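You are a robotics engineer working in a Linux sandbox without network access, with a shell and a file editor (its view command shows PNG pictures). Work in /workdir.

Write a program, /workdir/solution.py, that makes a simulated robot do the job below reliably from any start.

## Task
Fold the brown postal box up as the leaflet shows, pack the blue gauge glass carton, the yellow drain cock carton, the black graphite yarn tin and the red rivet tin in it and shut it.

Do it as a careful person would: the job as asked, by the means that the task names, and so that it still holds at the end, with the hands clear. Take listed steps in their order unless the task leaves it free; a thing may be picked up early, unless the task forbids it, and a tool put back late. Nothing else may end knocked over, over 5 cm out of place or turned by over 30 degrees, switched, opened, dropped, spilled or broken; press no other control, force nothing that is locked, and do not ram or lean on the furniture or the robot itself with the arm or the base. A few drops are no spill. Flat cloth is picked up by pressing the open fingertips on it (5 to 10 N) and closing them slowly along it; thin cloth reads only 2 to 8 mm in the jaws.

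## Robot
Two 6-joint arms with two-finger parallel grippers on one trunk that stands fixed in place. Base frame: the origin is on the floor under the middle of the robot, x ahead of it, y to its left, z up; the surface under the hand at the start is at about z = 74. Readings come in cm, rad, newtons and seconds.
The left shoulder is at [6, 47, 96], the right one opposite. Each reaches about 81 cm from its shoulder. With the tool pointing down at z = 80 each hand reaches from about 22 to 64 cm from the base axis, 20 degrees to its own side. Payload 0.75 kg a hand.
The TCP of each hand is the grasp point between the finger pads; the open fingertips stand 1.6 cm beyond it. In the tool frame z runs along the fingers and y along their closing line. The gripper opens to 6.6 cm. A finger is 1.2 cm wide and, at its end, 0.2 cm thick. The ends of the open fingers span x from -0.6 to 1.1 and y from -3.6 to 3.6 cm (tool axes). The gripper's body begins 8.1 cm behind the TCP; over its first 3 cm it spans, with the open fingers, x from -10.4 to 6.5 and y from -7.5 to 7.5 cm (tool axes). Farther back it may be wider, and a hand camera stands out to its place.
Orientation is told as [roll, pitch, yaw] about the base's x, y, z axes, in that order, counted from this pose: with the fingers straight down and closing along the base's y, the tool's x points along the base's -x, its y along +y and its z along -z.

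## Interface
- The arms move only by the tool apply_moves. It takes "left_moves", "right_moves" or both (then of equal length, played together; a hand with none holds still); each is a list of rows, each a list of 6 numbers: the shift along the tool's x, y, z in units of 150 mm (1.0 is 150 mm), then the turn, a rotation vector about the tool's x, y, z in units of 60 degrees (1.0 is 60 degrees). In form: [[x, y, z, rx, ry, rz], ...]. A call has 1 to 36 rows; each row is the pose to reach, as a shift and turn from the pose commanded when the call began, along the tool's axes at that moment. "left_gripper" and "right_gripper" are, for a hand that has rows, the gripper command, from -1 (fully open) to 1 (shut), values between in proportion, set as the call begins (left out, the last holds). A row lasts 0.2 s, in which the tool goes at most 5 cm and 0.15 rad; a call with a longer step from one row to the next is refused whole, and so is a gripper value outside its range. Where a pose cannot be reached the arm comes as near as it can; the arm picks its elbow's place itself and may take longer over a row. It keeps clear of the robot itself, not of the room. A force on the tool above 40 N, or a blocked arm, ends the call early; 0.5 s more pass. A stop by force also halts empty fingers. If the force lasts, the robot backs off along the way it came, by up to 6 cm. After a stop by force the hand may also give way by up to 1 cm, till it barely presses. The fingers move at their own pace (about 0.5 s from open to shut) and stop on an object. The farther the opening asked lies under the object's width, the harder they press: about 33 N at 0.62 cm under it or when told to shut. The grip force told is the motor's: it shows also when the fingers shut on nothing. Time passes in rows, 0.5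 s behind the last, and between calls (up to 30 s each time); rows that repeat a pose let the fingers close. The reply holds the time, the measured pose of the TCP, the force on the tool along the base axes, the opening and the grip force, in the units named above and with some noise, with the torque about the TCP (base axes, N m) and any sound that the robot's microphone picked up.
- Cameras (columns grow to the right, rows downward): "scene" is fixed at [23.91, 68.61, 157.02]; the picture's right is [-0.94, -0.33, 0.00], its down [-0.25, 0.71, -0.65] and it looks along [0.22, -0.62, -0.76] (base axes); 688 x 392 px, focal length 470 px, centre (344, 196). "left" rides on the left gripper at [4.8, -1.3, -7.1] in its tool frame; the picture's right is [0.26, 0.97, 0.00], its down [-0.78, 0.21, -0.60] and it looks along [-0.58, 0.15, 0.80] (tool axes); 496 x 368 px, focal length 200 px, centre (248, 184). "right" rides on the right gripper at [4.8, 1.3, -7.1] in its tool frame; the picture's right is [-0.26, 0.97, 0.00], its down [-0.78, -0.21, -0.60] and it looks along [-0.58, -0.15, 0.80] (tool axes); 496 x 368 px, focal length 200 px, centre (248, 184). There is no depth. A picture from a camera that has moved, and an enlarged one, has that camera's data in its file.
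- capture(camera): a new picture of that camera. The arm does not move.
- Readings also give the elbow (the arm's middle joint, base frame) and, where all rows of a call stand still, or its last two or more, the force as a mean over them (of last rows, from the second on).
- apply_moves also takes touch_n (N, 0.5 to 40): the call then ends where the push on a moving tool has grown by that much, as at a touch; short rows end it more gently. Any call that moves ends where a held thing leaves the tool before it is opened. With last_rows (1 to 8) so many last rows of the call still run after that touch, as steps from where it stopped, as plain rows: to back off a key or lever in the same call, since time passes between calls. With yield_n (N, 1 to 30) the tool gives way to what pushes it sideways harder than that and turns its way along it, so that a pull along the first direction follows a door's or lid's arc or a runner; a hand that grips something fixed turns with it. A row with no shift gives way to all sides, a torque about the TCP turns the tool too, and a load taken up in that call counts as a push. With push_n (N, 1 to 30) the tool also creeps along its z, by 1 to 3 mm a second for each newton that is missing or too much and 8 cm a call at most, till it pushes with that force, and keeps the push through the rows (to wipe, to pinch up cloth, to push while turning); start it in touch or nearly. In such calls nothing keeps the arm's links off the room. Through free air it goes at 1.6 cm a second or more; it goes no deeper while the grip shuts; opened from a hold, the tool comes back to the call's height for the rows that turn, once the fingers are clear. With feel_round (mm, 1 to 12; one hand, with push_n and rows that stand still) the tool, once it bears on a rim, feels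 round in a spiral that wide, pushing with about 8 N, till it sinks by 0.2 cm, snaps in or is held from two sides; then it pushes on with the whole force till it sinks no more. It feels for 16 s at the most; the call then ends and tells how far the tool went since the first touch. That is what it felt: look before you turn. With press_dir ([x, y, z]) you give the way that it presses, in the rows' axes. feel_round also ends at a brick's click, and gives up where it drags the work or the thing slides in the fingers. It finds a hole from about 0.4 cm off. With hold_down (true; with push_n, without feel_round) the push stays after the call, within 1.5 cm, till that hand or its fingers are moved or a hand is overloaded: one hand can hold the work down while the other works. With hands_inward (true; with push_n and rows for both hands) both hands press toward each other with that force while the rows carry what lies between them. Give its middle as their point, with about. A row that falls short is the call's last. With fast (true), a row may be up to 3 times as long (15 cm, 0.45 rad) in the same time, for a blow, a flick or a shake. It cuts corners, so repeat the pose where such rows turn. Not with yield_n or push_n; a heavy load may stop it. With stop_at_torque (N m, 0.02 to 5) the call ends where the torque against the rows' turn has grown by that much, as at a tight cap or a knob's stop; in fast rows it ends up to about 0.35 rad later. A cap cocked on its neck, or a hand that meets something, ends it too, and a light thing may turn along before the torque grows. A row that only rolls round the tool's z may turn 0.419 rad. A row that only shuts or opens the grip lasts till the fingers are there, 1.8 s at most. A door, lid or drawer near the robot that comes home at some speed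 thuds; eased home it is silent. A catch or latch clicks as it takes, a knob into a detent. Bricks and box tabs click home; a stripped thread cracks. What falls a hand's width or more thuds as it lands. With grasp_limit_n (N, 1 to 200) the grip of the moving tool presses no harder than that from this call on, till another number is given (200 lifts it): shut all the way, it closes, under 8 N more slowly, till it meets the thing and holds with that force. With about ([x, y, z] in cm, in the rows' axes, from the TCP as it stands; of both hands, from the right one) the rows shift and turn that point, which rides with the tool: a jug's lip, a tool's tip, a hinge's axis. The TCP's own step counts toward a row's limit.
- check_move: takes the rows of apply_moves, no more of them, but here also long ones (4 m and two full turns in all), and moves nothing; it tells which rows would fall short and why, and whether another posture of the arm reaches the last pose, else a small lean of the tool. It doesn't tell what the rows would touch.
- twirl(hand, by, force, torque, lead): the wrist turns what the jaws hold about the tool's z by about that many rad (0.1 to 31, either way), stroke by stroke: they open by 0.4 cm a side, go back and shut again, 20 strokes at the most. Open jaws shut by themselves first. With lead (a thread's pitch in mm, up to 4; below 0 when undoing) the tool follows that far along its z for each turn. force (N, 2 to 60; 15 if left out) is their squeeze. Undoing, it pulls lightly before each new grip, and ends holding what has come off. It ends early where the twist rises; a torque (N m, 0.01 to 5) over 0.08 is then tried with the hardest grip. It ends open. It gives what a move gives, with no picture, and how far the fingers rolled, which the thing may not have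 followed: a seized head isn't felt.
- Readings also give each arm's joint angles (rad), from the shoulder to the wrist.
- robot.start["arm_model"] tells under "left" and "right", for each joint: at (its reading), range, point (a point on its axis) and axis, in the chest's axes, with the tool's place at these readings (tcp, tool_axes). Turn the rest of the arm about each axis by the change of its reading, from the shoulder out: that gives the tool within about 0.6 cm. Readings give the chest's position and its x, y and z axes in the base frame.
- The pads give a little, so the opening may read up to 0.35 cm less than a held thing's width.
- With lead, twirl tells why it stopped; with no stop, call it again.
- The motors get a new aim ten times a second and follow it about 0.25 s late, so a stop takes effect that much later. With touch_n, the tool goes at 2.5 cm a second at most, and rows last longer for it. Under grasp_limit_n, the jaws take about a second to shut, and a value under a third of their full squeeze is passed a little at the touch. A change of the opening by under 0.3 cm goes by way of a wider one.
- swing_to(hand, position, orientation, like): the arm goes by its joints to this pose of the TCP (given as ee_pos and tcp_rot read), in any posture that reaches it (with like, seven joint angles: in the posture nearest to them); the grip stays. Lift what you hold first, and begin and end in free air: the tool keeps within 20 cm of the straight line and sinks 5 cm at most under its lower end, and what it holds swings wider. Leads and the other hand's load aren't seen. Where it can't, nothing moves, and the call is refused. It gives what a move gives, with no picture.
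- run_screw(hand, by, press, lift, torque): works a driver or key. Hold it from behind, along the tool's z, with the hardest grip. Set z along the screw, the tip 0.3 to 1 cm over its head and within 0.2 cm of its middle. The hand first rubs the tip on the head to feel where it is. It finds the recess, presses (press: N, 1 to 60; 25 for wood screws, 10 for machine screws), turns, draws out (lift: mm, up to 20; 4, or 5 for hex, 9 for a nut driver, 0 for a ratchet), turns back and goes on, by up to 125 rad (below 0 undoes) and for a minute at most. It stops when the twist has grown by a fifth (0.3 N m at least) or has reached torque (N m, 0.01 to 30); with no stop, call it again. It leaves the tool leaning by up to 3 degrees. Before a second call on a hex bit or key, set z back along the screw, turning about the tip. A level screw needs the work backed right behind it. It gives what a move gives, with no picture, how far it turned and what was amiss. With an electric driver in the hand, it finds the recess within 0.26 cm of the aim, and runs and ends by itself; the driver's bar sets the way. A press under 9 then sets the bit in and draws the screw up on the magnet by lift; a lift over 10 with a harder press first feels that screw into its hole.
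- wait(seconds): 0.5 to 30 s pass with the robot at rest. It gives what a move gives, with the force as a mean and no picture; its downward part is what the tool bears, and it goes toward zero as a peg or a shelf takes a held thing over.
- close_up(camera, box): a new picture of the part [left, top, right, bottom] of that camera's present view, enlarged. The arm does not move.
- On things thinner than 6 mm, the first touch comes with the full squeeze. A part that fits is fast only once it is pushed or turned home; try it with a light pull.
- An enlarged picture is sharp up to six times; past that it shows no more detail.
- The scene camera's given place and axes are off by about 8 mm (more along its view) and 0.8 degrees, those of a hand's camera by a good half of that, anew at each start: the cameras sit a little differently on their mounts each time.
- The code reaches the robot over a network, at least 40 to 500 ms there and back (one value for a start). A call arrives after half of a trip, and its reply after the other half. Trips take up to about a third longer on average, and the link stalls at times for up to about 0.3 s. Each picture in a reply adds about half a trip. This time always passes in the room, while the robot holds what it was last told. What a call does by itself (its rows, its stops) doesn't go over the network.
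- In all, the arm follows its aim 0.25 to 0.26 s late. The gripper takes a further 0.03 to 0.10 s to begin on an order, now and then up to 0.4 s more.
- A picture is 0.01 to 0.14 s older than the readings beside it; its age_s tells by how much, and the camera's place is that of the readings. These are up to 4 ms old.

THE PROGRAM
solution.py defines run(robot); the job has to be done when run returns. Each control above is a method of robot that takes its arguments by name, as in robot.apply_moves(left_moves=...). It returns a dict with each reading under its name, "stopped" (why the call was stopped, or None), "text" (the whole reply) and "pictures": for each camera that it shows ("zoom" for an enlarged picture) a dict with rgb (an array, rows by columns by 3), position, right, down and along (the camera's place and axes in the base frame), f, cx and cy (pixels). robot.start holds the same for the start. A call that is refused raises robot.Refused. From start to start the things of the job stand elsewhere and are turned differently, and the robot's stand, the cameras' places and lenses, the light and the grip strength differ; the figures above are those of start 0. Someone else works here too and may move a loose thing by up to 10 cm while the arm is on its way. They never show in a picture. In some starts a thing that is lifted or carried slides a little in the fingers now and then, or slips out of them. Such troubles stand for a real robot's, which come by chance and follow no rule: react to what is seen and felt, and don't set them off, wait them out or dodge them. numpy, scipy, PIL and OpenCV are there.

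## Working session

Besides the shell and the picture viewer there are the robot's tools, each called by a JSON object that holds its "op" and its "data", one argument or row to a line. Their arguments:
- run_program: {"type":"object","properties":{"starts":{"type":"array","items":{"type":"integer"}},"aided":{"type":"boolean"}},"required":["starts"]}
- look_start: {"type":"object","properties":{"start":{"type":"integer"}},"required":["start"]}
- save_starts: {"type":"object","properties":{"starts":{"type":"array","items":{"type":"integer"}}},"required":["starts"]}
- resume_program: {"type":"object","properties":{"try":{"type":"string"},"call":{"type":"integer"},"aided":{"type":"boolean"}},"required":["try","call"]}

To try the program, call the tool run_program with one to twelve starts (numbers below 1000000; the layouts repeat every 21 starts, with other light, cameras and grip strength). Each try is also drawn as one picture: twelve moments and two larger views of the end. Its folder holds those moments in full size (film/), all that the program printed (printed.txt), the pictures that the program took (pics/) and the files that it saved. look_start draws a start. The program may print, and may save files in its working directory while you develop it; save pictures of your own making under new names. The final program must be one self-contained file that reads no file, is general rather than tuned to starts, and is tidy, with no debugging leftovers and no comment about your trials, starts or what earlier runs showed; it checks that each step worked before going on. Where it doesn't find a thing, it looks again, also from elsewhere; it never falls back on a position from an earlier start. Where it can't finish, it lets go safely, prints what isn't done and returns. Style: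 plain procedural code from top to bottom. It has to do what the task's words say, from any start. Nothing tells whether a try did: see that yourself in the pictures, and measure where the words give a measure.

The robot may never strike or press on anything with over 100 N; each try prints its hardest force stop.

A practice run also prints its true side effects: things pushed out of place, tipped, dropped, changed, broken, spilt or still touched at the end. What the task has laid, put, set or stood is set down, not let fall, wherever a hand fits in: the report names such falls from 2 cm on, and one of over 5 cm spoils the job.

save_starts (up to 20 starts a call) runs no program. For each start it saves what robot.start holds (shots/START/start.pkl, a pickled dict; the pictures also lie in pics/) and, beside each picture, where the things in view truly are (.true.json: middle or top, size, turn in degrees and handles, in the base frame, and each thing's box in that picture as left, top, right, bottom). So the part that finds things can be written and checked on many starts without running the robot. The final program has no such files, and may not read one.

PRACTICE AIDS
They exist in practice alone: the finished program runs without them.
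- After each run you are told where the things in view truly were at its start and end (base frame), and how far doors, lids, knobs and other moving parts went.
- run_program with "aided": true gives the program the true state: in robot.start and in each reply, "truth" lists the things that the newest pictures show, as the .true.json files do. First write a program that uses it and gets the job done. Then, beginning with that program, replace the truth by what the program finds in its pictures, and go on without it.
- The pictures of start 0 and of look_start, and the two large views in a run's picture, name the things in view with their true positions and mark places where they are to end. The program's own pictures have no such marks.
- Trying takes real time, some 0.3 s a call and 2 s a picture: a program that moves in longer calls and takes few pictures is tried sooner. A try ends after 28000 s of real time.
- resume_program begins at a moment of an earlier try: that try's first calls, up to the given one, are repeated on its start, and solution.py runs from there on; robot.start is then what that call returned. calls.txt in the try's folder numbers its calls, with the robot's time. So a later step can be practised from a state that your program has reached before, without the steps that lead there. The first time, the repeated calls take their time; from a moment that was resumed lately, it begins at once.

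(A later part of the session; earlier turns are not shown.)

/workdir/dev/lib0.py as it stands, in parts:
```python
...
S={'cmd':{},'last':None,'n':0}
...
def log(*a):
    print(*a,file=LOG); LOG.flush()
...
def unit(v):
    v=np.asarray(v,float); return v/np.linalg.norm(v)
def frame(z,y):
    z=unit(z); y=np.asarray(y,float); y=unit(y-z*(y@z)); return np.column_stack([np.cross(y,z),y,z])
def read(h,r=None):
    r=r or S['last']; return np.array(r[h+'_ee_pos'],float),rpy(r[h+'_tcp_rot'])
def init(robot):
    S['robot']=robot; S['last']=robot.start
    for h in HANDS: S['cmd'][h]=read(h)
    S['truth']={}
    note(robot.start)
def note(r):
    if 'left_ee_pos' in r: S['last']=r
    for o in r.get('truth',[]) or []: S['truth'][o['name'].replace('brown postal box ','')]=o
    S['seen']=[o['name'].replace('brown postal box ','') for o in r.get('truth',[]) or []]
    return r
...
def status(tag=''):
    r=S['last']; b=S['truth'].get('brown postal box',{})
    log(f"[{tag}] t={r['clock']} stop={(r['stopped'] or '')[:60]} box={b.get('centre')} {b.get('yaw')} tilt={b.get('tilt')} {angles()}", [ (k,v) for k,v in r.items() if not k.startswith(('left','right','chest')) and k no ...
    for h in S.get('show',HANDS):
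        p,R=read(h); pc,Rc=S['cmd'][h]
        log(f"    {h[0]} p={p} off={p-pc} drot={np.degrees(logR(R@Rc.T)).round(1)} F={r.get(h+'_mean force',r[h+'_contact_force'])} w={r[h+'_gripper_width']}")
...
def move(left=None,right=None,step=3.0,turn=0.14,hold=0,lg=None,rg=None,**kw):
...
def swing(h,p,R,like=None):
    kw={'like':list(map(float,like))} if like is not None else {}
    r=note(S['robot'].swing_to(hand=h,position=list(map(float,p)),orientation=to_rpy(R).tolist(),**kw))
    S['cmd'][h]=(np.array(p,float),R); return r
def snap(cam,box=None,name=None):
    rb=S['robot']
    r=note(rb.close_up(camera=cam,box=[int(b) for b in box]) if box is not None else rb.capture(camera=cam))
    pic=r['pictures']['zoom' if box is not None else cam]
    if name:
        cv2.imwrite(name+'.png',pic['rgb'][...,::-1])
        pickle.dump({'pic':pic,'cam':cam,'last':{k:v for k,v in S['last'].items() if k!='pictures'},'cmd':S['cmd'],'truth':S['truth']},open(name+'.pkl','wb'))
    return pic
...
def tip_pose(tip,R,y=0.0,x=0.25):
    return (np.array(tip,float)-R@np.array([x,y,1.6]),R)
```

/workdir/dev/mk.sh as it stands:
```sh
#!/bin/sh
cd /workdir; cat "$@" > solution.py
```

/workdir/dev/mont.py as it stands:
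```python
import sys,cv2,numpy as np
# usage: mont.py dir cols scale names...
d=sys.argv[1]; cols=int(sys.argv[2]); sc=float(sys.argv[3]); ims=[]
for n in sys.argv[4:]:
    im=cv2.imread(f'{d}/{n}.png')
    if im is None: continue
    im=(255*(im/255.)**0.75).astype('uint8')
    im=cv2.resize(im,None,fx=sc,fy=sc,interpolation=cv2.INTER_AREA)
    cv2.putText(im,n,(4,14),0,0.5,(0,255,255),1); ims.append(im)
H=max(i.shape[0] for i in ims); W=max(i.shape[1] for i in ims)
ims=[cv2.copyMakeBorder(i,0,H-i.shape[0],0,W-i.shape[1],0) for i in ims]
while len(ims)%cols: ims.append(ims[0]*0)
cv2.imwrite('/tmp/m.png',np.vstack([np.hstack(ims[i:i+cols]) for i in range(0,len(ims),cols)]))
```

{"op": "run_program", "data": {
  "starts": [0],
  "aided": true
}}

```text
start 0: the program ran to its end; ended at 28 s after 21 calls; force stops 0; side effects: post box is still touched; post box left side is still touched; picture: runs/007_start0/film.png
truly, at the start (base frame, cm): brown postal box middle [35.5, 17.5, 74.1], turned -90.0 degrees; blue gauge glass carton middle [42.8, -9.0, 76.0], turned -85.0 degrees; brown postal box inside top [35.7, 17.5, 74.3], turned -90.0 degrees; yellow drain cock carton middle [31.1, -9.5, 76.0], turned -85.0 degrees; black graphite yarn tin middle [43.6, -18.1, 75.9], turned -85.0 degrees; red rivet tin middle [31.9, -18.7, 75.9], turned -85.0 degrees; order board middle [36.9, -13.3, 74.5], turned -85.0 degrees; brown postal box front wall middle [25.5, 17.5, 74.1], turned to -0.0 degrees (shut 90.0, open 0.0); brown postal box wall top middle [22.7, 17.6, 74.1], turned to -0.0 degrees (shut 90.0, open 0.0); brown postal box right side middle [35.4, 4.9, 74.1], turned to 0.0 degrees (shut 90.0, open 0.0); brown postal box inner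 wall middle [20.0, 17.6, 74.1], turned to -0.0 degrees (shut 90.0, open 0.0); brown postal box right front ear middle [25.2, 5.0, 74.1], turned to -0.0 degrees (shut 90.0, open 0.0); brown postal box back wall middle [45.6, 17.4, 74.1], turned to -0.0 degrees (shut 90.0, open 0.0); brown postal box left side middle [35.7, 30.0, 74.1], turned to 0.0 degrees (shut 90.0, open 0.0); brown postal box left front ear middle [25.4, 30.1, 74.1], turned to -0.0 degrees (shut 90.0, open 0.0); brown postal box right back ear middle [45.5, 4.8, 74.1], turned to 0.0 degrees (shut 90.0, open 0.0)
truly, at the end (base frame, cm): brown postal box middle [35.7, 17.6, 74.1], turned -91.0 degrees; blue gauge glass carton middle [42.8, -9.0, 76.0], turned -85.0 degrees; brown postal box inside top [35.9, 17.6, 74.3], turned -91.0 degrees; yellow drain cock carton middle [31.1, -9.5, 76.0], turned -85.0 degrees; black graphite yarn tin middle [43.6, -18.1, 75.9], turned -85.0 degrees; brown postal box left side middle [35.8, 30.2, 74.1], turned to -0.1 degrees (shut 90.0, open 0.0); brown postal box right side middle [35.6, 5.1, 74.1], turned to 0.0 degrees (shut 90.0, open 0.0); brown postal box left back ear middle [45.8, 30.1, 74.2], turned to 0.1 degrees (shut 90.0, open 0.0); brown postal box left front ear middle [25.6, 30.3, 74.2], turned to 0.1 degrees (shut 90.0, open 0.0); brown postal box front wall middle [25.6, 17.7, 74.1], turned to 0.0 degrees (shut 90.0, open 0.0); brown postal box right front ear middle [25.3, 5.2, 74.2], turned to 0.0 degrees (shut 90.0, open 0.0); brown postal box back wall middle [45.8, 17.5, 74.1], turned to 0.0 degrees (shut 90.0, open 0.0); brown postal box right back ear middle [45.6, 5.0, 74.2], turned to 0.0 degrees (shut 90.0, open 0.0); brown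 postal box left lid wing middle [55.7, 29.0, 74.2], turned to 0.0 degrees (shut 90.0, open 0.0); brown postal box lid middle [55.3, 17.4, 74.2], turned to -0.0 degrees (shut 90.0, open 0.0); brown postal box right lid wing middle [55.5, 5.9, 74.2], turned to 0.0 degrees (shut 90.0, open 0.0)
truly, parts that move: brown postal box front wall turns from 90 (shut) to 0 (open) degrees: -0 at the start, -0 to -0 on the way, 0 at the end; brown postal box wall top turns from 90 (shut) to 0 (open) degrees: -0 at the start, -0 to -0 on the way, -0 at the end; brown postal box right side turns from 90 (shut) to 0 (open) degrees: 0 at the start, 0 to 0 on the way, 0 at the end; brown postal box inner wall turns from 90 (shut) to 0 (open) degrees: -0 at the start, -0 to -0 on the way, -0 at the end; brown postal box right front ear turns from 90 (shut) to 0 (open) degrees: -0 at the start, -0 to -0 on the way, 0 at the end; brown postal box back wall turns from 90 (shut) to 0 (open) degrees: -0 at the start, -0 to -0 on the way, 0 at the end; brown postal box left side turns from 90 (shut) to 0 (open) degrees: 0 at the start, -0.1 to 0 on the way, -0.1 at the end; brown postal box left front ear turns from 90 (shut) to 0 (open) degrees: -0 at the start, -0 to 0.1 on the way, 0.1 at the end
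```

```bash
cd /workdir; D=$(ls -d runs/* | tail -1); cut -c1-140 $D/log.txt; python3 dev/mont.py $D 3 0.8 b0 b2 b3 b4 b5 b6
```

```text
[r] t=7.9 stop= box=[35.6, 17.6, 74.1] -91.0 tilt=0 bw=0 fw=0 iw=-0 lbe=0 lfe=0 ls=0 rbe=0 rfe=0 rs=0 wt=-0 
    l p=[35.73 36.04 85.53] off=[-0.12 -0.   -0.1 ] drot=[ 0.3  0.5 -0.4] F=[0.8, 0.6, 4.1] w=6.61
    r p=[35.49 10.84 75.75] off=[0.51 0.38 1.1 ] drot=[ 0.6 -0.7 -0.2] F=[-0.7, -1.6, 8.6] w=0.0
[l] t=9.9 stop= box=[35.6, 17.7, 74.1] -91.0 tilt=0 bw=0 fw=0 iw=-0 lbe=0 lfe=0 ls=0 rbe=0 rfe=0 rs=0 wt=-0 
    l p=[35.59 33.68 78.45] off=[-0.26  0.14 -0.18] drot=[ 0.2  0.8 -0.1] F=[-2.6, 0.82, 4.69] w=6.61
[l 74.5] t=11.2 stop= box=[35.6, 17.7, 74.1] -91.0 tilt=0 bw=0 fw=0 iw=-0 lbe=0 lfe=0 ls=0 rbe=0 rfe=0 rs=0 wt=-0 
    l p=[35.48 33.65 77.95] off=[-0.37  0.11 -0.18] drot=[ 0.2  1.  -0.1] F=[-5.46, 0.59, 5.55] w=6.61
[l 74.3] t=12.6 stop= box=[35.6, 17.7, 74.1] -91.0 tilt=0 bw=0 fw=0 iw=-0 lbe=0 lfe=0 ls=0 rbe=0 rfe=0 rs=0 wt=-0 
    l p=[35.52 33.64 77.79] off=[-0.33  0.1  -0.14] drot=[ 0.2  0.8 -0.1] F=[-3.76, 0.38, 5.14] w=6.61
[l 74.15] t=14.0 stop= box=[35.6, 17.7, 74.1] -91.0 tilt=0 bw=0 fw=0 iw=-0 lbe=0 lfe=0 ls=0 rbe=0 rfe=0 rs=0 wt=-0 
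    l p=[35.51 33.65 77.73] off=[-0.34  0.11 -0.05] drot=[ 0.1  0.9 -0. ] F=[-5.56, 2.09, 10.7] w=6.52
[l 74.05] t=15.3 stop= box=[35.6, 17.7, 74.1] -91.0 tilt=0 bw=0 fw=0 iw=-0 lbe=0 lfe=0 ls=0 rbe=0 rfe=0 rs=0 wt=-0 
    l p=[35.52 33.66 77.72] off=[-0.33  0.12  0.04] drot=[ 0.1  0.9 -0. ] F=[-6.74, 2.11, 12.23] w=6.53
[l y33.5] t=17.6 stop= box=[35.6, 17.7, 74.1] -91.0 tilt=0 bw=0 fw=0 iw=-0 lbe=0 lfe=0 ls=0 rbe=0 rfe=0 rs=0 wt=-0 
    l p=[35.8  33.59 77.72] off=[-0.05  1.05  0.04] drot=[-0.1  1.9  1.9] F=[-7.37, 13.63, 18.97] w=6.52
[l y33] t=19.6 stop= box=[35.6, 17.7, 74.1] -91.0 tilt=0 bw=0 fw=0 iw=-0 lbe=0 lfe=0 ls=0 rbe=0 rfe=0 rs=0 wt=-0 
    l p=[35.84 33.58 77.7 ] off=[-0.01  1.54  0.02] drot=[-0.1  2.   2.4] F=[-4.91, 18.17, 19.01] w=6.51
[l y32.5] t=21.5 stop= box=[35.6, 17.7, 74.1] -91.0 tilt=0 bw=0 fw=0 iw=-0 lbe=0 lfe=-0 ls=0 rbe=0 rfe=0 rs=0 wt=-0 
    l p=[36.02 33.41 77.71] off=[0.17 1.87 0.03] drot=[0.  2.2 3.4] F=[-7.68, 20.1, 20.72] w=6.51
[l y32] t=23.4 stop= box=[35.6, 17.7, 74.1] -91.0 tilt=0 bw=0 fw=0 iw=-0 lbe=0 lfe=-0 ls=0 rbe=0 rfe=0 rs=0 wt=-0 
    l p=[36.25 33.11 77.72] off=[0.4  2.07 0.04] drot=[0.2 1.8 3.8] F=[-7.67, 19.69, 19.33] w=6.53
[l y31.5] t=25.4 stop= box=[35.6, 17.7, 74.1] -91.0 tilt=0 bw=0 fw=0 iw=-0 lbe=0 lfe=-0 ls=0 rbe=0 rfe=0 rs=0 wt=-0 
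    l p=[36.43 32.61 77.72] off=[0.58 2.07 0.04] drot=[0.2 1.1 3.8] F=[-7.87, 17.98, 18.07] w=6.54
[l y30.5] t=27.7 stop= box=[35.7, 17.6, 74.1] -91.0 tilt=0 bw=0 fw=0 iw=-0 lbe=0 lfe=0 ls=-0 rbe=0 rfe=0 rs=0 wt=-0 
    l p=[36.59 32.27 77.71] off=[0.74 2.73 0.03] drot=[0.2 1.2 4.3] F=[-10.05, 23.74, 21.21] w=6.54
```

View /tmp/m.png

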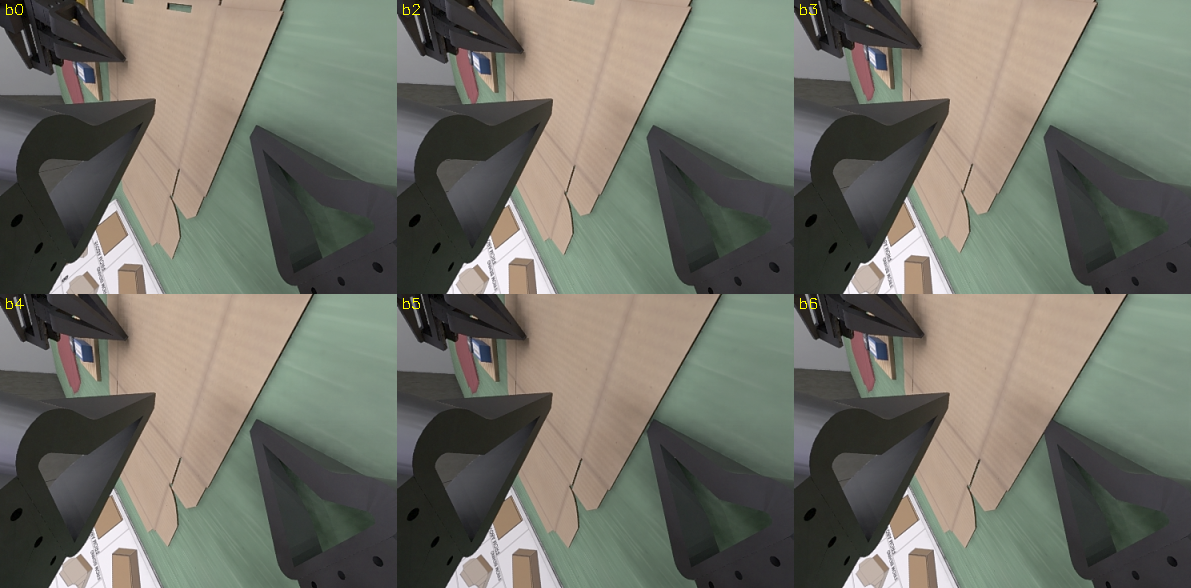

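```bash
cd /workdir; cat > dev/e2.py <<'E'
def run(robot):
    init(robot)
    d=unit([29.5,58,0]); t=np.radians(35)
    Rr=frame(d*np.sin(t)+[0,0,-np.cos(t)],[-d[1],d[0],0])
    phi=np.radians(70)
    Rl=frame([0,-np.cos(phi),-np.sin(phi)],[0,np.sin(phi),-np.cos(phi)])  # +y finger is lower
    swing('left',*tip_pose([35.6,37,82],Rl,3.4))
    move(right=tip_pose([35.5,11.5,82],Rr),rg=1)
    move(right=[tip_pose([35.5,11.5,75],Rr),tip_pose([35.3,11.1,73.2],Rr)],step=1.0,hold=1)
    S['show']=['left']
    move(left=tip_pose([35.6,33.5,75],Rl,3.4),step=2,hold=2); status('l')
    r=move(left=tip_pose([35.6,33.5,73.5],Rl,3.4),step=0.1,touch_n=3); status('touch'); log(r['stopped'])
    r=move(left=S['cmd']['left'],hold=2); status('stay')
    p,R=S['cmd']['left']
    r=move(left=(p+[0,-2.5,0],R),step=0.15,push_n=2,press_dir=(R.T@[0,0,-1]).tolist()); status('slide'); log(r['text'][-300:])
    snap('left',name='b0')
    p=S['cmd']['left'][0].copy(); p[2]=read('left')[0][2]; S['cmd']['left']=(p.copy(),R)
    for i,a in enumerate((5,10,20,30,45,60)):
        a=np.radians(a)
        r=move(left=(p+[0,-4.8*(1-np.cos(a)),4.8*np.sin(a)],R),step=0.25,hold=1)
        snap('left',name=f'b{i+1}'); status(f'a')
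    p=S['cmd']['left'][0]
    move(left=(p+[0,4,0],R),step=0.5,hold=1);snap('left',name=f'b7'); status(f'rel')
    note(robot.wait(seconds=10)); status('w')
E
dev/mk.sh dev/lib0.py dev/e2.py
```

```text
(no output)
```

{"op": "run_program", "data": {
  "starts": [0],
  "aided": true
}}

```text
start 0: the program ran to its end; ended at 45 s after 23 calls; force stops 0; side effects: post box is still touched; picture: runs/008_start0/film.png
truly, at the start (base frame, cm): brown postal box middle [35.5, 17.5, 74.1], turned -90.0 degrees; blue gauge glass carton middle [42.8, -9.0, 76.0], turned -85.0 degrees; brown postal box inside top [35.7, 17.5, 74.3], turned -90.0 degrees; yellow drain cock carton middle [31.1, -9.5, 76.0], turned -85.0 degrees; black graphite yarn tin middle [43.6, -18.1, 75.9], turned -85.0 degrees; red rivet tin middle [31.9, -18.7, 75.9], turned -85.0 degrees; order board middle [36.9, -13.3, 74.5], turned -85.0 degrees; brown postal box front wall middle [25.5, 17.5, 74.1], turned to -0.0 degrees (shut 90.0, open 0.0); brown postal box wall top middle [22.7, 17.6, 74.1], turned to -0.0 degrees (shut 90.0, open 0.0); brown postal box right side middle [35.4, 4.9, 74.1], turned to 0.0 degrees (shut 90.0, open 0.0); brown postal box inner wall middle [20.0, 17.6, 74.1], turned to -0.0 degrees (shut 90.0, open 0.0); brown postal box right front ear middle [25.2, 5.0, 74.1], turned to -0.0 degrees (shut 90.0, open 0.0); brown postal box back wall middle [45.6, 17.4, 74.1], turned to -0.0 degrees (shut 90.0, open 0.0); brown postal box left side middle [35.7, 30.0, 74.1], turned to 0.0 degrees (shut 90.0, open 0.0); brown postal box left front ear middle [25.4, 30.1, 74.1], turned to -0.0 degrees (shut 90.0, open 0.0); brown postal box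 right back ear middle [45.5, 4.8, 74.1], turned to 0.0 degrees (shut 90.0, open 0.0)
truly, at the end (base frame, cm): brown postal box middle [35.7, 16.0, 74.2], turned -89.0 degrees; blue gauge glass carton middle [42.8, -9.0, 76.0], turned -85.0 degrees; brown postal box inside top [35.9, 16.0, 74.3], turned -89.0 degrees; yellow drain cock carton middle [31.1, -9.5, 76.0], turned -85.0 degrees; black graphite yarn tin middle [43.6, -18.1, 75.9], turned -85.0 degrees; brown postal box left side middle [35.4, 28.6, 74.2], turned to -0.0 degrees (shut 90.0, open 0.0); brown postal box right side middle [36.0, 3.5, 74.2], turned to 0.0 degrees (shut 90.0, open 0.0); brown postal box front wall middle [25.6, 15.8, 74.2], turned to 0.0 degrees (shut 90.0, open 0.0); brown postal box left front ear middle [25.2, 28.3, 74.2], turned to 0.0 degrees (shut 90.0, open 0.0); brown postal box back wall middle [45.8, 16.2, 74.2], turned to -0.0 degrees (shut 90.0, open 0.0); brown postal box left back ear middle [45.4, 28.8, 74.2], turned to 0.0 degrees (shut 90.0, open 0.0); brown postal box right front ear middle [25.8, 3.2, 74.2], turned to 0.1 degrees (shut 90.0, open 0.0); brown postal box wall top middle [22.9, 15.7, 74.2], turned to -0.0 degrees (shut 90.0, open 0.0); brown postal box right back ear middle [46.0, 3.7, 74.2], turned to 0.0 degrees (shut 90.0, open 0.0); brown postal box inner wall middle [20.2, 15.7, 74.2], turned to -0.0 degrees (shut 90.0, open 0.0); brown postal box lid middle [55.3, 16.5, 74.2], turned to 0.0 degrees (shut 90.0, open 0.0)
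truly, parts that move: brown postal box front wall turns from 90 (shut) to 0 (open) degrees: -0 at the start, -0 to -0 on the way, 0 at the end; brown postal box wall top turns from 90 (shut) to 0 (open) degrees: -0 at the start, -0 to -0 on the way, -0 at the end; brown postal box right side turns from 90 (shut) to 0 (open) degrees: 0 at the start, 0 to 0 on the way, 0 at the end; brown postal box inner wall turns from 90 (shut) to 0 (open) degrees: -0 at the start, -0 to -0 on the way, -0 at the end; brown postal box right front ear turns from 90 (shut) to 0 (open) degrees: -0 at the start, -0 to 0.1 on the way, 0.1 at the end; brown postal box back wall turns from 90 (shut) to 0 (open) degrees: -0 at the start, -0 to -0 on the way, -0 at the end; brown postal box left side turns from 90 (shut) to 0 (open) degrees: 0 at the start, 0 to 0 on the way, -0 at the end; brown postal box left front ear turns from 90 (shut) to 0 (open) degrees: -0 at the start, -0 to -0 on the way, 0 at the end
```

```bash
cd /workdir; D=$(ls -d runs/* | tail -1); cut -c1-240 $D/log.txt; python3 dev/mont.py $D 4 0.7 b0 b1 b2 b3 b4 b5 b6 b7
```

```text
[l] t=9.4 stop= box=[35.6, 17.6, 74.1] -91.0 tilt=0 bw=0 fw=0 iw=-0 lbe=0 lfe=0 ls=0 rbe=0 rfe=0 rs=0 wt=-0 
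    l p=[35.51 31.12 77.43] off=[-0.34  0.27 -0.24] drot=[ 0.2  0.8 -0. ] F=[-3.11, 1.56, 4.17] w=6.61
[touch] t=11.9 stop=stopped in row 9 (left hand): the force on the tool changed  box=[35.6, 17.6, 74.1] -91.0 tilt=0 bw=0 fw=0 iw=-0 lbe=0 lfe=0 ls=0 rbe=0 rfe=0 rs=0 wt=-0 [('stopped in row 9 (left hand)', "the force on the tool changed by
    l p=[35.52 31.02 76.79] off=[0. 0. 0.] drot=[0. 0. 0.] F=[-4.5, 1.2, 0.9] w=6.54
stopped in row 9 (left hand): the force on the tool changed by as much as was asked; the commanded pose now lies on the row's line, as far along as the tool got
[stay] t=13.3 stop= box=[35.6, 17.6, 74.1] -91.0 tilt=0 bw=0 fw=0 iw=-0 lbe=0 lfe=0 ls=0 rbe=0 rfe=0 rs=0 wt=-0 
    l p=[35.52 31.01 76.79] off=[ 0.   -0.01  0.  ] drot=[0. 0. 0.] F=[-1.7, 0.89, 0.96] w=6.6
[slide] t=17.4 stop= box=[35.7, 16.2, 74.2] -89.0 tilt=0 bw=-0 fw=0 iw=-0 lbe=0 lfe=0 ls=-0 rbe=0 rfe=0 rs=0 wt=-0 
    l p=[35.3  28.86 76.83] off=[-0.22  0.34  0.04] drot=[0.1 0.4 0.3] F=[-8.5, 5.4, 10.4] w=6.61
0
right_grip_force: 25.4
right_joint angles: [1.101, 0.967, 0.0, 1.173, -0.019, 0.377, 0.014]
right_elbow: [18.64, -21.93, 107.82]
left joints allow a turn about the tool's z of: [2.793, -3.316]
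chest position: [-0.01, 0.0, 96.0]
chest axes: [[1.0, 0.0, 0.0001], [0.0, 1.0, 0.0], [-0.0001, 0.0, 1.0]]
[a] t=19.2 stop= box=[35.7, 16.0, 74.2] -89.0 tilt=0 bw=-0 fw=0 iw=-0 lbe=0 lfe=0 ls=-0 rbe=0 rfe=0 rs=0 wt=-0 
    l p=[35.25 28.71 76.81] off=[-0.27  0.21 -0.44] drot=[0.3 0.4 0.3] F=[-5.8, 3.0, 0.3] w=6.61
[a] t=20.9 stop= box=[35.7, 16.0, 74.2] -89.0 tilt=0 bw=-0 fw=0 iw=-0 lbe=0 lfe=0 ls=-0 rbe=0 rfe=0 rs=0 wt=-0 
    l p=[35.12 28.74 76.83] off=[-0.4   0.29 -0.83] drot=[0.5 0.9 0. ] F=[-0.3, 1.0, -7.1] w=6.61
[a] t=23.0 stop= box=[35.7, 16.0, 74.2] -89.0 tilt=0 bw=-0 fw=0 iw=-0 lbe=0 lfe=0 ls=-0 rbe=0 rfe=0 rs=0 wt=-0 
    l p=[35.04 28.5  77.59] off=[-0.48  0.27 -0.88] drot=[0.6 1.1 0. ] F=[-1.4, 0.6, -8.2] w=6.61
[a] t=25.2 stop= box=[35.7, 16.0, 74.2] -89.0 tilt=0 bw=-0 fw=0 iw=-0 lbe=0 lfe=0 ls=-0 rbe=0 rfe=0 rs=0 wt=-0 
    l p=[35.04 28.09 78.33] off=[-0.48  0.21 -0.9 ] drot=[0.6 1.1 0. ] F=[-0.4, -0.7, -8.5] w=6.61
[a] t=27.8 stop= box=[35.7, 16.0, 74.2] -89.0 tilt=0 bw=-0 fw=0 iw=-0 lbe=0 lfe=0 ls=-0 rbe=0 rfe=0 rs=0 wt=-0 
    l p=[34.96 27.42 79.26] off=[-0.56  0.31 -0.96] drot=[0.6 1.2 0. ] F=[-0.8, 0.7, -8.4] w=6.61
[a] t=30.4 stop= box=[35.7, 16.0, 74.2] -89.0 tilt=0 bw=-0 fw=0 iw=-0 lbe=0 lfe=0 ls=-0 rbe=0 rfe=0 rs=0 wt=-0 
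    l p=[35.13 26.45 79.99] off=[-0.39  0.33 -1.  ] drot=[0.7 1.1 0. ] F=[-0.7, 1.5, -8.4] w=6.61
[rel] t=33.3 stop= box=[35.7, 16.0, 74.2] -89.0 tilt=0 bw=-0 fw=0 iw=-0 lbe=0 lfe=0 ls=-0 rbe=0 rfe=0 rs=0 wt=-0 
    l p=[35.47 29.95 80.32] off=[-0.05 -0.17 -0.67] drot=[ 0.4  0.4 -0.4] F=[8.6, -2.8, -6.4] w=6.61
[w] t=44.4 stop= box=[35.7, 16.0, 74.2] -89.0 tilt=0 bw=-0 fw=0 iw=-0 lbe=0 lfe=0 ls=-0 rbe=0 rfe=0 rs=0 wt=-0 
    l p=[35.36 30.   80.36] off=[-0.16 -0.12 -0.63] drot=[ 0.3  0.5 -0.2] F=[6.89, -3.0, -5.89] w=6.61
```

View /tmp/m.png

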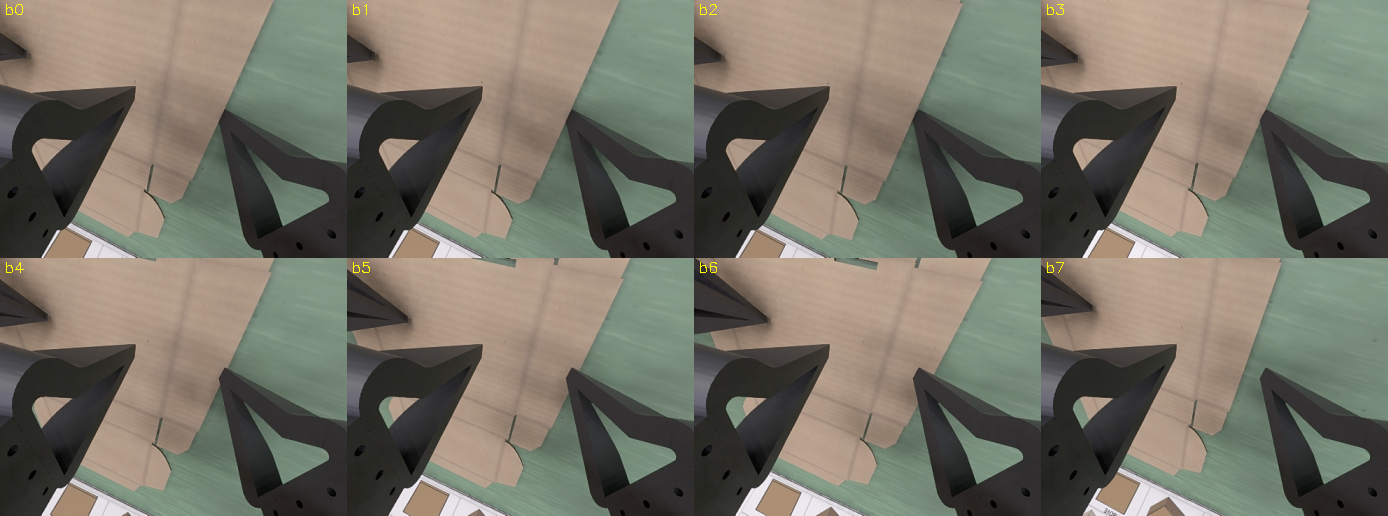

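```bash
cd /workdir; python3 - <<'E'
s=open('dev/lib0.py').read()
s=s.replace("""[ (k,v) for k,v in r.items() if not k.startswith(('left','right','chest'))""","""[ (k,v) for k,v in r.items() if not k.startswith(('left','right','chest','stopped'))""")
open('dev/lib0.py','w').write(s)
E
cat > dev/e2.py <<'E'
def run(robot):
    init(robot)
    d=unit([29.5,58,0]); t=np.radians(35)
    Rr=frame(d*np.sin(t)+[0,0,-np.cos(t)],[-d[1],d[0],0])
    phi=np.radians(70)
    Rl=frame([0,-np.cos(phi),-np.sin(phi)],[0,np.sin(phi),-np.cos(phi)])  # +y finger is lower
    swing('left',*tip_pose([35.6,37,82],Rl,3.4))
    move(right=tip_pose([35.5,11.5,82],Rr),rg=1)
    move(right=tip_pose([35.5,11.5,74.6],Rr),step=1.5,hold=1)
    r=move(right=S['cmd']['right'],hold=8,push_n=15,press_dir=(Rr.T@[0,0,-1]).tolist(),hold_down=True); status('hold'); log(r['text'][:200])
    move(left=tip_pose([35.6,34.0,75],Rl,3.4),step=2,hold=2)
    r=move(left=tip_pose([35.6,34.0,73.5],Rl,3.4),step=0.1,touch_n=3); status('touch')
    S['show']=['left']
    p,R=S['cmd']['left']
    r=move(left=(p+[0,-2.3,0],R),step=0.15,push_n=1,press_dir=(R.T@[0,0,-1]).tolist()); status('slide')
    snap('left',name='b0')
    p=S['cmd']['left'][0].copy(); p[2]=read('left')[0][2]; S['cmd']['left']=(p.copy(),R)
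    for i,a in enumerate((5,10,20,30,45,60)):
        a=np.radians(a)
        r=move(left=(p+[0,-4.8*(1-np.cos(a)),4.8*np.sin(a)+0.3],R),step=0.25,hold=1)
        snap('left',name=f'b{i+1}'); status(f'a')
    p=S['cmd']['left'][0]
    move(left=(p+[0,4,0],R),step=0.5,hold=1);snap('left',name=f'b7'); status(f'rel')
    note(robot.wait(seconds=10)); status('w')
E
dev/mk.sh dev/lib0.py dev/e2.py
```

```text
(no output)
```

{"op": "run_program", "data": {
  "starts": [0],
  "aided": true
}}

```text
start 0: the program ran to its end; ended at 45 s after 23 calls; force stops 0; side effects: post box is still touched; picture: runs/009_start0/film.png
truly, at the start (base frame, cm): brown postal box middle [35.5, 17.5, 74.1], turned -90.0 degrees; blue gauge glass carton middle [42.8, -9.0, 76.0], turned -85.0 degrees; brown postal box inside top [35.7, 17.5, 74.3], turned -90.0 degrees; yellow drain cock carton middle [31.1, -9.5, 76.0], turned -85.0 degrees; black graphite yarn tin middle [43.6, -18.1, 75.9], turned -85.0 degrees; red rivet tin middle [31.9, -18.7, 75.9], turned -85.0 degrees; order board middle [36.9, -13.3, 74.5], turned -85.0 degrees; brown postal box front wall middle [25.5, 17.5, 74.1], turned to -0.0 degrees (shut 90.0, open 0.0); brown postal box wall top middle [22.7, 17.6, 74.1], turned to -0.0 degrees (shut 90.0, open 0.0); brown postal box right side middle [35.4, 4.9, 74.1], turned to 0.0 degrees (shut 90.0, open 0.0); brown postal box inner wall middle [20.0, 17.6, 74.1], turned to -0.0 degrees (shut 90.0, open 0.0); brown postal box right front ear middle [25.2, 5.0, 74.1], turned to -0.0 degrees (shut 90.0, open 0.0); brown postal box back wall middle [45.6, 17.4, 74.1], turned to -0.0 degrees (shut 90.0, open 0.0); brown postal box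 left side middle [35.7, 30.0, 74.1], turned to 0.0 degrees (shut 90.0, open 0.0); brown postal box left front ear middle [25.4, 30.1, 74.1], turned to -0.0 degrees (shut 90.0, open 0.0); brown postal box right back ear middle [45.5, 4.8, 74.1], turned to 0.0 degrees (shut 90.0, open 0.0)
truly, at the end (base frame, cm): brown postal box middle [36.1, 18.6, 74.1], turned -90.0 degrees; blue gauge glass carton middle [42.8, -9.0, 76.0], turned -85.0 degrees; brown postal box inside top [36.3, 18.6, 74.3], turned -90.0 degrees; yellow drain cock carton middle [31.1, -9.5, 76.0], turned -85.0 degrees; black graphite yarn tin middle [43.6, -18.1, 75.9], turned -85.0 degrees; brown postal box right side middle [36.0, 6.1, 74.2], turned to 0.1 degrees (shut 90.0, open 0.0); brown postal box left side middle [36.2, 31.2, 74.1], turned to 0.0 degrees (shut 90.0, open 0.0); brown postal box front wall middle [26.0, 18.7, 74.2], turned to 0.0 degrees (shut 90.0, open 0.0); brown postal box left front ear middle [25.9, 31.3, 74.2], turned to -0.0 degrees (shut 90.0, open 0.0); brown postal box right front ear middle [25.8, 6.2, 74.2], turned to 0.0 degrees (shut 90.0, open 0.0); brown postal box back wall middle [46.2, 18.6, 74.1], turned to 0.0 degrees (shut 90.0, open 0.0); brown postal box right back ear middle [46.0, 6.0, 74.2], turned to 0.1 degrees (shut 90.0, open 0.0); brown postal box left back ear middle [46.2, 31.1, 74.2], turned to 0.2 degrees (shut 90.0, open 0.0); brown postal box wall top middle [23.3, 18.7, 74.2], turned to -0.0 degrees (shut 90.0, open 0.0); brown postal box inner wall middle [20.6, 18.8, 74.2], turned to -0.0 degrees (shut 90.0, open 0.0); brown postal box lid middle [55.7, 18.5, 74.2], turned to -0.0 degrees (shut 90.0, open 0.0)
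truly, parts that move: brown postal box front wall turns from 90 (shut) to 0 (open) degrees: -0 at the start, -0 to -0 on the way, 0 at the end; brown postal box wall top turns from 90 (shut) to 0 (open) degrees: -0 at the start, -0 to -0 on the way, -0 at the end; brown postal box right side turns from 90 (shut) to 0 (open) degrees: 0 at the start, 0 to 0.1 on the way, 0.1 at the end; brown postal box inner wall turns from 90 (shut) to 0 (open) degrees: -0 at the start, -0 to -0 on the way, -0 at the end; brown postal box right front ear turns from 90 (shut) to 0 (open) degrees: -0 at the start, -0 to -0 on the way, 0 at the end; brown postal box back wall turns from 90 (shut) to 0 (open) degrees: -0 at the start, -0 to -0 on the way, 0 at the end; brown postal box left side turns from 90 (shut) to 0 (open) degrees: 0 at the start, 0 to 4.4 on the way, 0 at the end; brown postal box left front ear turns from 90 (shut) to 0 (open) degrees: -0 at the start, -0 to -0 on the way, -0 at the end
```

```bash
cd /workdir; D=$(ls -d runs/* | tail -1); cut -c1-200 $D/log.txt; python3 dev/mont.py $D 4 0.7 b0 b1 b2 b3 b4 b5 b6 b7
```

```text
[hold] t=9.2 stop= box=[35.9, 18.4, 74.1] -90.0 tilt=0 bw=0 fw=0 iw=-0 lbe=0 lfe=0 ls=0 rbe=0 rfe=0 rs=0 wt=-0 
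    l p=[35.48 34.42 83.96] off=[-0.37  0.07 -0.71] drot=[ 0.3  1.5 -0.1] F=[7.57, -1.64, -4.02] w=6.61
    r p=[35.86 11.56 75.73] off=[ 0.68  0.7  -0.32] drot=[ 1.3 -1.1  0.1] F=[-6.51, -13.96, 14.05] w=0.0
clock: 9.2
left_ee_pos: [35.48, 34.42, 83.96]
left_tcp_rot: [-0.344, 0.026, -0.002]
left_contact_force: [7.8, -1.7, -4.3]
left_mean force: [7.57, -1.64, -4.02]
left_torque: [0.02, 0.19, -0.1]
left_gri
[touch] t=13.8 stop=stopped in row 9 (left hand): the force on the tool changed  box=[36.0, 18.4, 74.1] -90.0 tilt=0 bw=0 fw=0 iw=-0 lbe=0 lfe=0 ls=0 rbe=0 rfe=0 rs=0 wt=-0 
    l p=[35.6  31.5  76.81] off=[0. 0. 0.] drot=[0. 0. 0.] F=[0.1, -0.5, -0.2] w=6.55
    r p=[35.89 11.61 75.72] off=[ 0.71  0.75 -0.33] drot=[ 1.4 -1.2  0. ] F=[-5.1, -11.3, 16.8] w=0.0
[slide] t=17.7 stop= box=[36.0, 18.5, 74.1] -90.0 tilt=0 bw=0 fw=0 iw=-0 lbe=0 lfe=0 ls=0 rbe=0 rfe=0 rs=0 wt=-0 
    l p=[35.68 31.06 76.77] off=[ 0.08  1.86 -0.04] drot=[0.7 0.8 2.2] F=[-11.2, 15.2, 6.3] w=6.59
[a] t=19.7 stop= box=[36.0, 18.5, 74.1] -90.0 tilt=0 bw=0 fw=0 iw=-0 lbe=0 lfe=0 ls=1 rbe=0 rfe=0 rs=0 wt=-0 
    l p=[35.63 31.04 76.85] off=[ 0.03  1.86 -0.64] drot=[1.  0.8 1.6] F=[0.0, 10.7, -10.0] w=6.59
[a] t=21.4 stop= box=[36.0, 18.5, 74.1] -90.0 tilt=0 bw=0 fw=0 iw=-0 lbe=0 lfe=0 ls=4 rbe=0 rfe=0 rs=0 wt=-0 
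    l p=[35.67 31.02 77.12] off=[ 0.07  1.89 -0.78] drot=[1.1 1.1 1.8] F=[0.8, 9.8, -9.8] w=6.59
[a] t=23.5 stop= box=[36.0, 18.5, 74.1] -90.0 tilt=0 bw=0 fw=0 iw=-0 lbe=0 lfe=-0 ls=0 rbe=0 rfe=0 rs=0 wt=-0 
    l p=[34.92 29.09 78.25] off=[-0.68  0.18 -0.46] drot=[ 0.6  1.2 -0.1] F=[-1.4, 0.5, -8.8] w=6.59
[a] t=25.7 stop= box=[36.0, 18.5, 74.1] -90.0 tilt=0 bw=0 fw=0 iw=-0 lbe=0 lfe=-0 ls=0 rbe=0 rfe=0 rs=0 wt=-0 
    l p=[35.12 28.77 78.97] off=[-0.48  0.21 -0.5 ] drot=[ 0.5  1.2 -0. ] F=[0.0, 0.3, -8.2] w=6.59
[a] t=28.2 stop= box=[36.0, 18.5, 74.1] -90.0 tilt=0 bw=0 fw=0 iw=-0 lbe=0 lfe=-0 ls=0 rbe=0 rfe=0 rs=0 wt=-0 
    l p=[35.   28.03 80.03] off=[-0.6   0.24 -0.43] drot=[0.6 1.2 0. ] F=[0.2, -0.3, -7.6] w=6.59
[a] t=30.7 stop= box=[36.0, 18.5, 74.1] -90.0 tilt=0 bw=0 fw=0 iw=-0 lbe=0 lfe=-0 ls=0 rbe=0 rfe=0 rs=0 wt=-0 
    l p=[35.   27.14 80.66] off=[-0.6   0.34 -0.57] drot=[0.6 1.2 0.1] F=[-0.3, -0.3, -8.2] w=6.59
[rel] t=33.7 stop= box=[36.1, 18.6, 74.1] -90.0 tilt=0 bw=0 fw=0 iw=-0 lbe=0 lfe=-0 ls=0 rbe=0 rfe=0 rs=0 wt=-0 
    l p=[35.54 30.66 81.09] off=[-0.06 -0.14 -0.14] drot=[ 0.3  0.5 -0.2] F=[9.3, -4.5, -5.9] w=6.59
[w] t=44.8 stop= box=[36.1, 18.6, 74.1] -90.0 tilt=0 bw=0 fw=0 iw=-0 lbe=0 lfe=-0 ls=0 rbe=0 rfe=0 rs=0 wt=-0 
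    l p=[35.39 30.72 81.14] off=[-0.21 -0.08 -0.09] drot=[ 0.3  0.6 -0.2] F=[6.96, -2.79, -5.72] w=6.59
```

View /tmp/m.png

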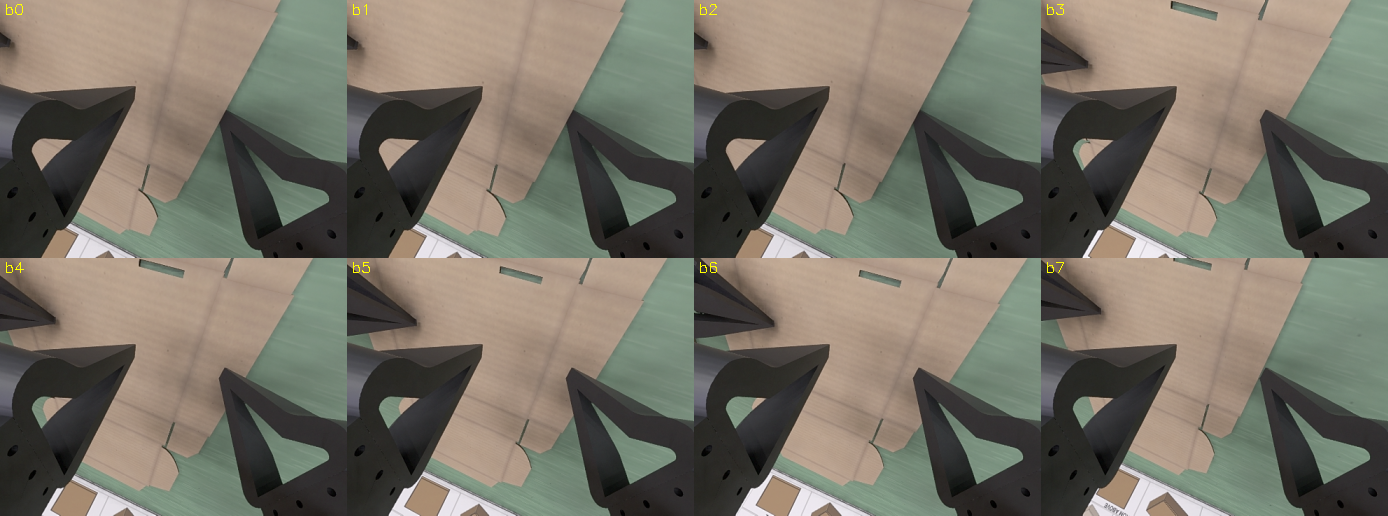

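```bash
cd /workdir; cat > dev/e2.py <<'E'
def run(robot):
    init(robot)
    d=unit([29.5,58,0]); t=np.radians(35)
    Rr=frame(d*np.sin(t)+[0,0,-np.cos(t)],[-d[1],d[0],0])
    def RL(phi):
        phi=np.radians(phi); return frame([0,-np.cos(phi),-np.sin(phi)],[0,np.sin(phi),-np.cos(phi)])
    swing('left',*tip_pose([35.6,37,82],RL(80),3.3))
    move(right=tip_pose([35.5,11.5,82],Rr),rg=1)
    move(right=tip_pose([35.5,11.5,74.6],Rr),step=1.5,hold=1)
    r=move(right=S['cmd']['right'],hold=8,push_n=15,press_dir=(Rr.T@[0,0,-1]).tolist(),hold_down=True)
    S['show']=['left']
    for i,(phi,over) in enumerate([(83,0.8),(83,1.5),(70,0.8),(55,0.8),(40,0.8),(40,1.5),(30,1.2)]):
        R=RL(phi)
        c=S['truth']['left side']['pivot']; e=c[1]+4.83+0.2
        move(left=[tip_pose([36,e+1.0,78],R,3.3),tip_pose([36,e+0.7,74.9],R,3.3)],step=2,hold=1)
        r=move(left=tip_pose([36,e+0.7,73.5],R,3.3),step=0.1,touch_n=3)
        p,R=S['cmd']['left']; z=p[2]; p=tip_pose([36,e-over,74],R,3.3)[0]; p[2]=z
        r=move(left=(p,R),step=0.2,push_n=1,press_dir=(R.T@[0,0,-1]).tolist()); status(f'slide {phi} {over}')
        snap('left',[250,110,390,214],name=f'a{i}')
        p=S['cmd']['left'][0].copy(); p[2]=read('left')[0][2]; S['cmd']['left']=(p.copy(),R)
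        r=move(left=[(p+[0,-4.8*(1-np.cos(a)),4.8*np.sin(a)+0.5],R) for a in np.radians([0,10,20,25])],step=0.4,hold=0)
        status('lift')
        snap('left',[250,110,390,214],name=f'b{i}')
        p=S['cmd']['left'][0]
        move(left=(p+[0,4,0],R),step=1,hold=1); status(f'rel')
        if S['truth']['left side']['now']>3: break
E
dev/mk.sh dev/lib0.py dev/e2.py
```

```text
(no output)
```

{"op": "run_program", "data": {
  "starts": [0],
  "aided": true
}}

```text
start 0: the program ran to its end; ended at 35 s after 18 calls; force stops 0; side effects: post box is still touched; picture: runs/010_start0/film.png
truly, at the start (base frame, cm): brown postal box middle [35.5, 17.5, 74.1], turned -90.0 degrees; blue gauge glass carton middle [42.8, -9.0, 76.0], turned -85.0 degrees; brown postal box inside top [35.7, 17.5, 74.3], turned -90.0 degrees; yellow drain cock carton middle [31.1, -9.5, 76.0], turned -85.0 degrees; black graphite yarn tin middle [43.6, -18.1, 75.9], turned -85.0 degrees; red rivet tin middle [31.9, -18.7, 75.9], turned -85.0 degrees; order board middle [36.9, -13.3, 74.5], turned -85.0 degrees; brown postal box front wall middle [25.5, 17.5, 74.1], turned to -0.0 degrees (shut 90.0, open 0.0); brown postal box wall top middle [22.7, 17.6, 74.1], turned to -0.0 degrees (shut 90.0, open 0.0); brown postal box right side middle [35.4, 4.9, 74.1], turned to 0.0 degrees (shut 90.0, open 0.0); brown postal box inner wall middle [20.0, 17.6, 74.1], turned to -0.0 degrees (shut 90.0, open 0.0); brown postal box right front ear middle [25.2, 5.0, 74.1], turned to -0.0 degrees (shut 90.0, open 0.0); brown postal box back wall middle [45.6, 17.4, 74.1], turned to -0.0 degrees (shut 90.0, open 0.0); brown postal box left side middle [35.7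, 30.0, 74.1], turned to 0.0 degrees (shut 90.0, open 0.0); brown postal box left front ear middle [25.4, 30.1, 74.1], turned to -0.0 degrees (shut 90.0, open 0.0); brown postal box right back ear middle [45.5, 4.8, 74.1], turned to 0.0 degrees (shut 90.0, open 0.0)
truly, at the end (base frame, cm): brown postal box middle [36.1, 18.6, 74.1], turned -90.0 degrees; blue gauge glass carton middle [42.8, -9.0, 76.0], turned -85.0 degrees; brown postal box inside top [36.2, 18.6, 74.3], turned -90.0 degrees; yellow drain cock carton middle [31.1, -9.5, 76.0], turned -85.0 degrees; black graphite yarn tin middle [43.6, -18.1, 75.9], turned -85.0 degrees; red rivet tin middle [31.9, -18.7, 75.9], turned -85.0 degrees; brown postal box left side middle [36.1, 31.2, 74.3], turned to 3.5 degrees (shut 90.0, open 0.0); brown postal box right side middle [36.0, 6.1, 74.2], turned to 0.2 degrees (shut 90.0, open 0.0); brown postal box left back ear middle [46.2, 31.1, 74.3], turned to 0.1 degrees (shut 90.0, open 0.0); brown postal box left front ear middle [25.9, 31.3, 74.3], turned to 0.0 degrees (shut 90.0, open 0.0); brown postal box front wall middle [26.0, 18.7, 74.2], turned to 0.0 degrees (shut 90.0, open 0.0); brown postal box right front ear middle [25.8, 6.2, 74.2], turned to 0.0 degrees (shut 90.0, open 0.0); brown postal box back wall middle [46.1, 18.6, 74.1], turned to 0.0 degrees (shut 90.0, open 0.0); brown postal box right back ear middle [46.0, 6.0, 74.2], turned to 0.0 degrees (shut 90.0, open 0.0); brown postal box wall top middle [23.3, 18.7, 74.2], turned to -0.0 degrees (shut 90.0, open 0.0); brown postal box inner wall middle [20.6, 18.7, 74.2], turned to -0.0 degrees (shut 90.0, open 0.0)
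truly, parts that move: brown postal box front wall turns from 90 (shut) to 0 (open) degrees: -0 at the start, -0 to -0 on the way, 0 at the end; brown postal box wall top turns from 90 (shut) to 0 (open) degrees: -0 at the start, -0 to -0 on the way, -0 at the end; brown postal box right side turns from 90 (shut) to 0 (open) degrees: 0 at the start, 0 to 0.2 on the way, 0.2 at the end; brown postal box inner wall turns from 90 (shut) to 0 (open) degrees: -0 at the start, -0 to -0 on the way, -0 at the end; brown postal box right front ear turns from 90 (shut) to 0 (open) degrees: -0 at the start, -0 to -0 on the way, 0 at the end; brown postal box back wall turns from 90 (shut) to 0 (open) degrees: -0 at the start, -0 to 0.1 on the way, 0 at the end; brown postal box left side turns from 90 (shut) to 0 (open) degrees: 0 at the start, 0 to 19.5 on the way, 3.5 at the end; brown postal box left front ear turns from 90 (shut) to 0 (open) degrees: -0 at the start, -0 to -0 on the way, 0 at the end
```

```bash
cd /workdir; D=$(ls -d runs/* | tail -1); sed -E 's/ (bw|fw|iw|lbe|lfe|rbe|rfe|rs|wt|lid|llw|rlw)=-?0//g' $D/log.txt | cut -c1-200; python3 dev/mont.py $D 4 0.7 a0 b0 a1 b1 a2 b2 a3 b3 a4 b4 a6 b6
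```

```text
[slide 83 0.8] t=16.3 stop= box=[36.0, 18.5, 74.1] -91.0 tilt=0 ls=-0 
    l p=[36.12 30.42 75.99] off=[-0.18  0.78 -0.05] drot=[0.3 0.6 1.1] F=[-12.2, 9.6, 6.0] w=6.61
[lift] t=19.4 stop= box=[36.1, 18.5, 74.1] -91.0 tilt=0 ls=1 
    l p=[35.89 29.45 77.78] off=[-0.41  0.26 -0.74] drot=[ 0.4  1.  -0.2] F=[-0.9, 0.5, -8.5] w=6.61
[rel] t=21.6 stop= box=[36.1, 18.6, 74.1] -91.0 tilt=0 ls=1 
    l p=[36.33 32.96 78.18] off=[ 0.03 -0.23 -0.34] drot=[ 0.1  0.5 -0.5] F=[8.8, -4.2, -5.8] w=6.61
[slide 83 1.5] t=29.5 stop= box=[36.1, 18.6, 74.1] -91.0 tilt=0 ls=1 
    l p=[36.39 30.52 75.99] off=[ 0.16  1.37 -0.06] drot=[0.5 0.6 2.1] F=[-11.5, 13.2, 9.3] w=6.61
[lift] t=32.7 stop= box=[36.1, 18.6, 74.2] -90.0 tilt=0 ls=19 
    l p=[36.22 30.25 77.5 ] off=[-0.01  1.55 -1.02] drot=[1.2 1.4 1.3] F=[1.9, 7.8, -12.2] w=6.61
[rel] t=34.8 stop= box=[36.1, 18.6, 74.1] -90.0 tilt=0 ls=4 
    l p=[36.25 32.56 78.15] off=[ 0.02 -0.14 -0.37] drot=[ 0.2  0.6 -0.1] F=[10.3, -3.5, -6.6] w=6.61[ WARN:0@0.081] global loadsave.cpp:275 findDecoder imread_('runs/010_start0/a2.png'): can't open/read file: check file path/integrity
[ WARN:0@0.081] global loadsave.cpp:275 findDecoder imread_('runs/010_start0/b2.png'): can't open/read file: check file path/integrity
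[ WARN:0@0.081] global loadsave.cpp:275 findDecoder imread_('runs/010_start0/a3.png'): can't open/read file: check file path/integrity
[ WARN:0@0.081] global loadsave.cpp:275 findDecoder imread_('runs/010_start0/b3.png'): can't open/read file: check file path/integrity
[ WARN:0@0.081] global loadsave.cpp:275 findDecoder imread_('runs/010_start0/a4.png'): can't open/read file: check file path/integrity
[ WARN:0@0.081] global loadsave.cpp:275 findDecoder imread_('runs/010_start0/b4.png'): can't open/read file: check file path/integrity
[ WARN:0@0.081] global loadsave.cpp:275 findDecoder imread_('runs/010_start0/a6.png'): can't open/read file: check file path/integrity
[ WARN:0@0.081] global loadsave.cpp:275 findDecoder imread_('runs/010_start0/b6.png'): can't open/read file: check file path/integrity
```

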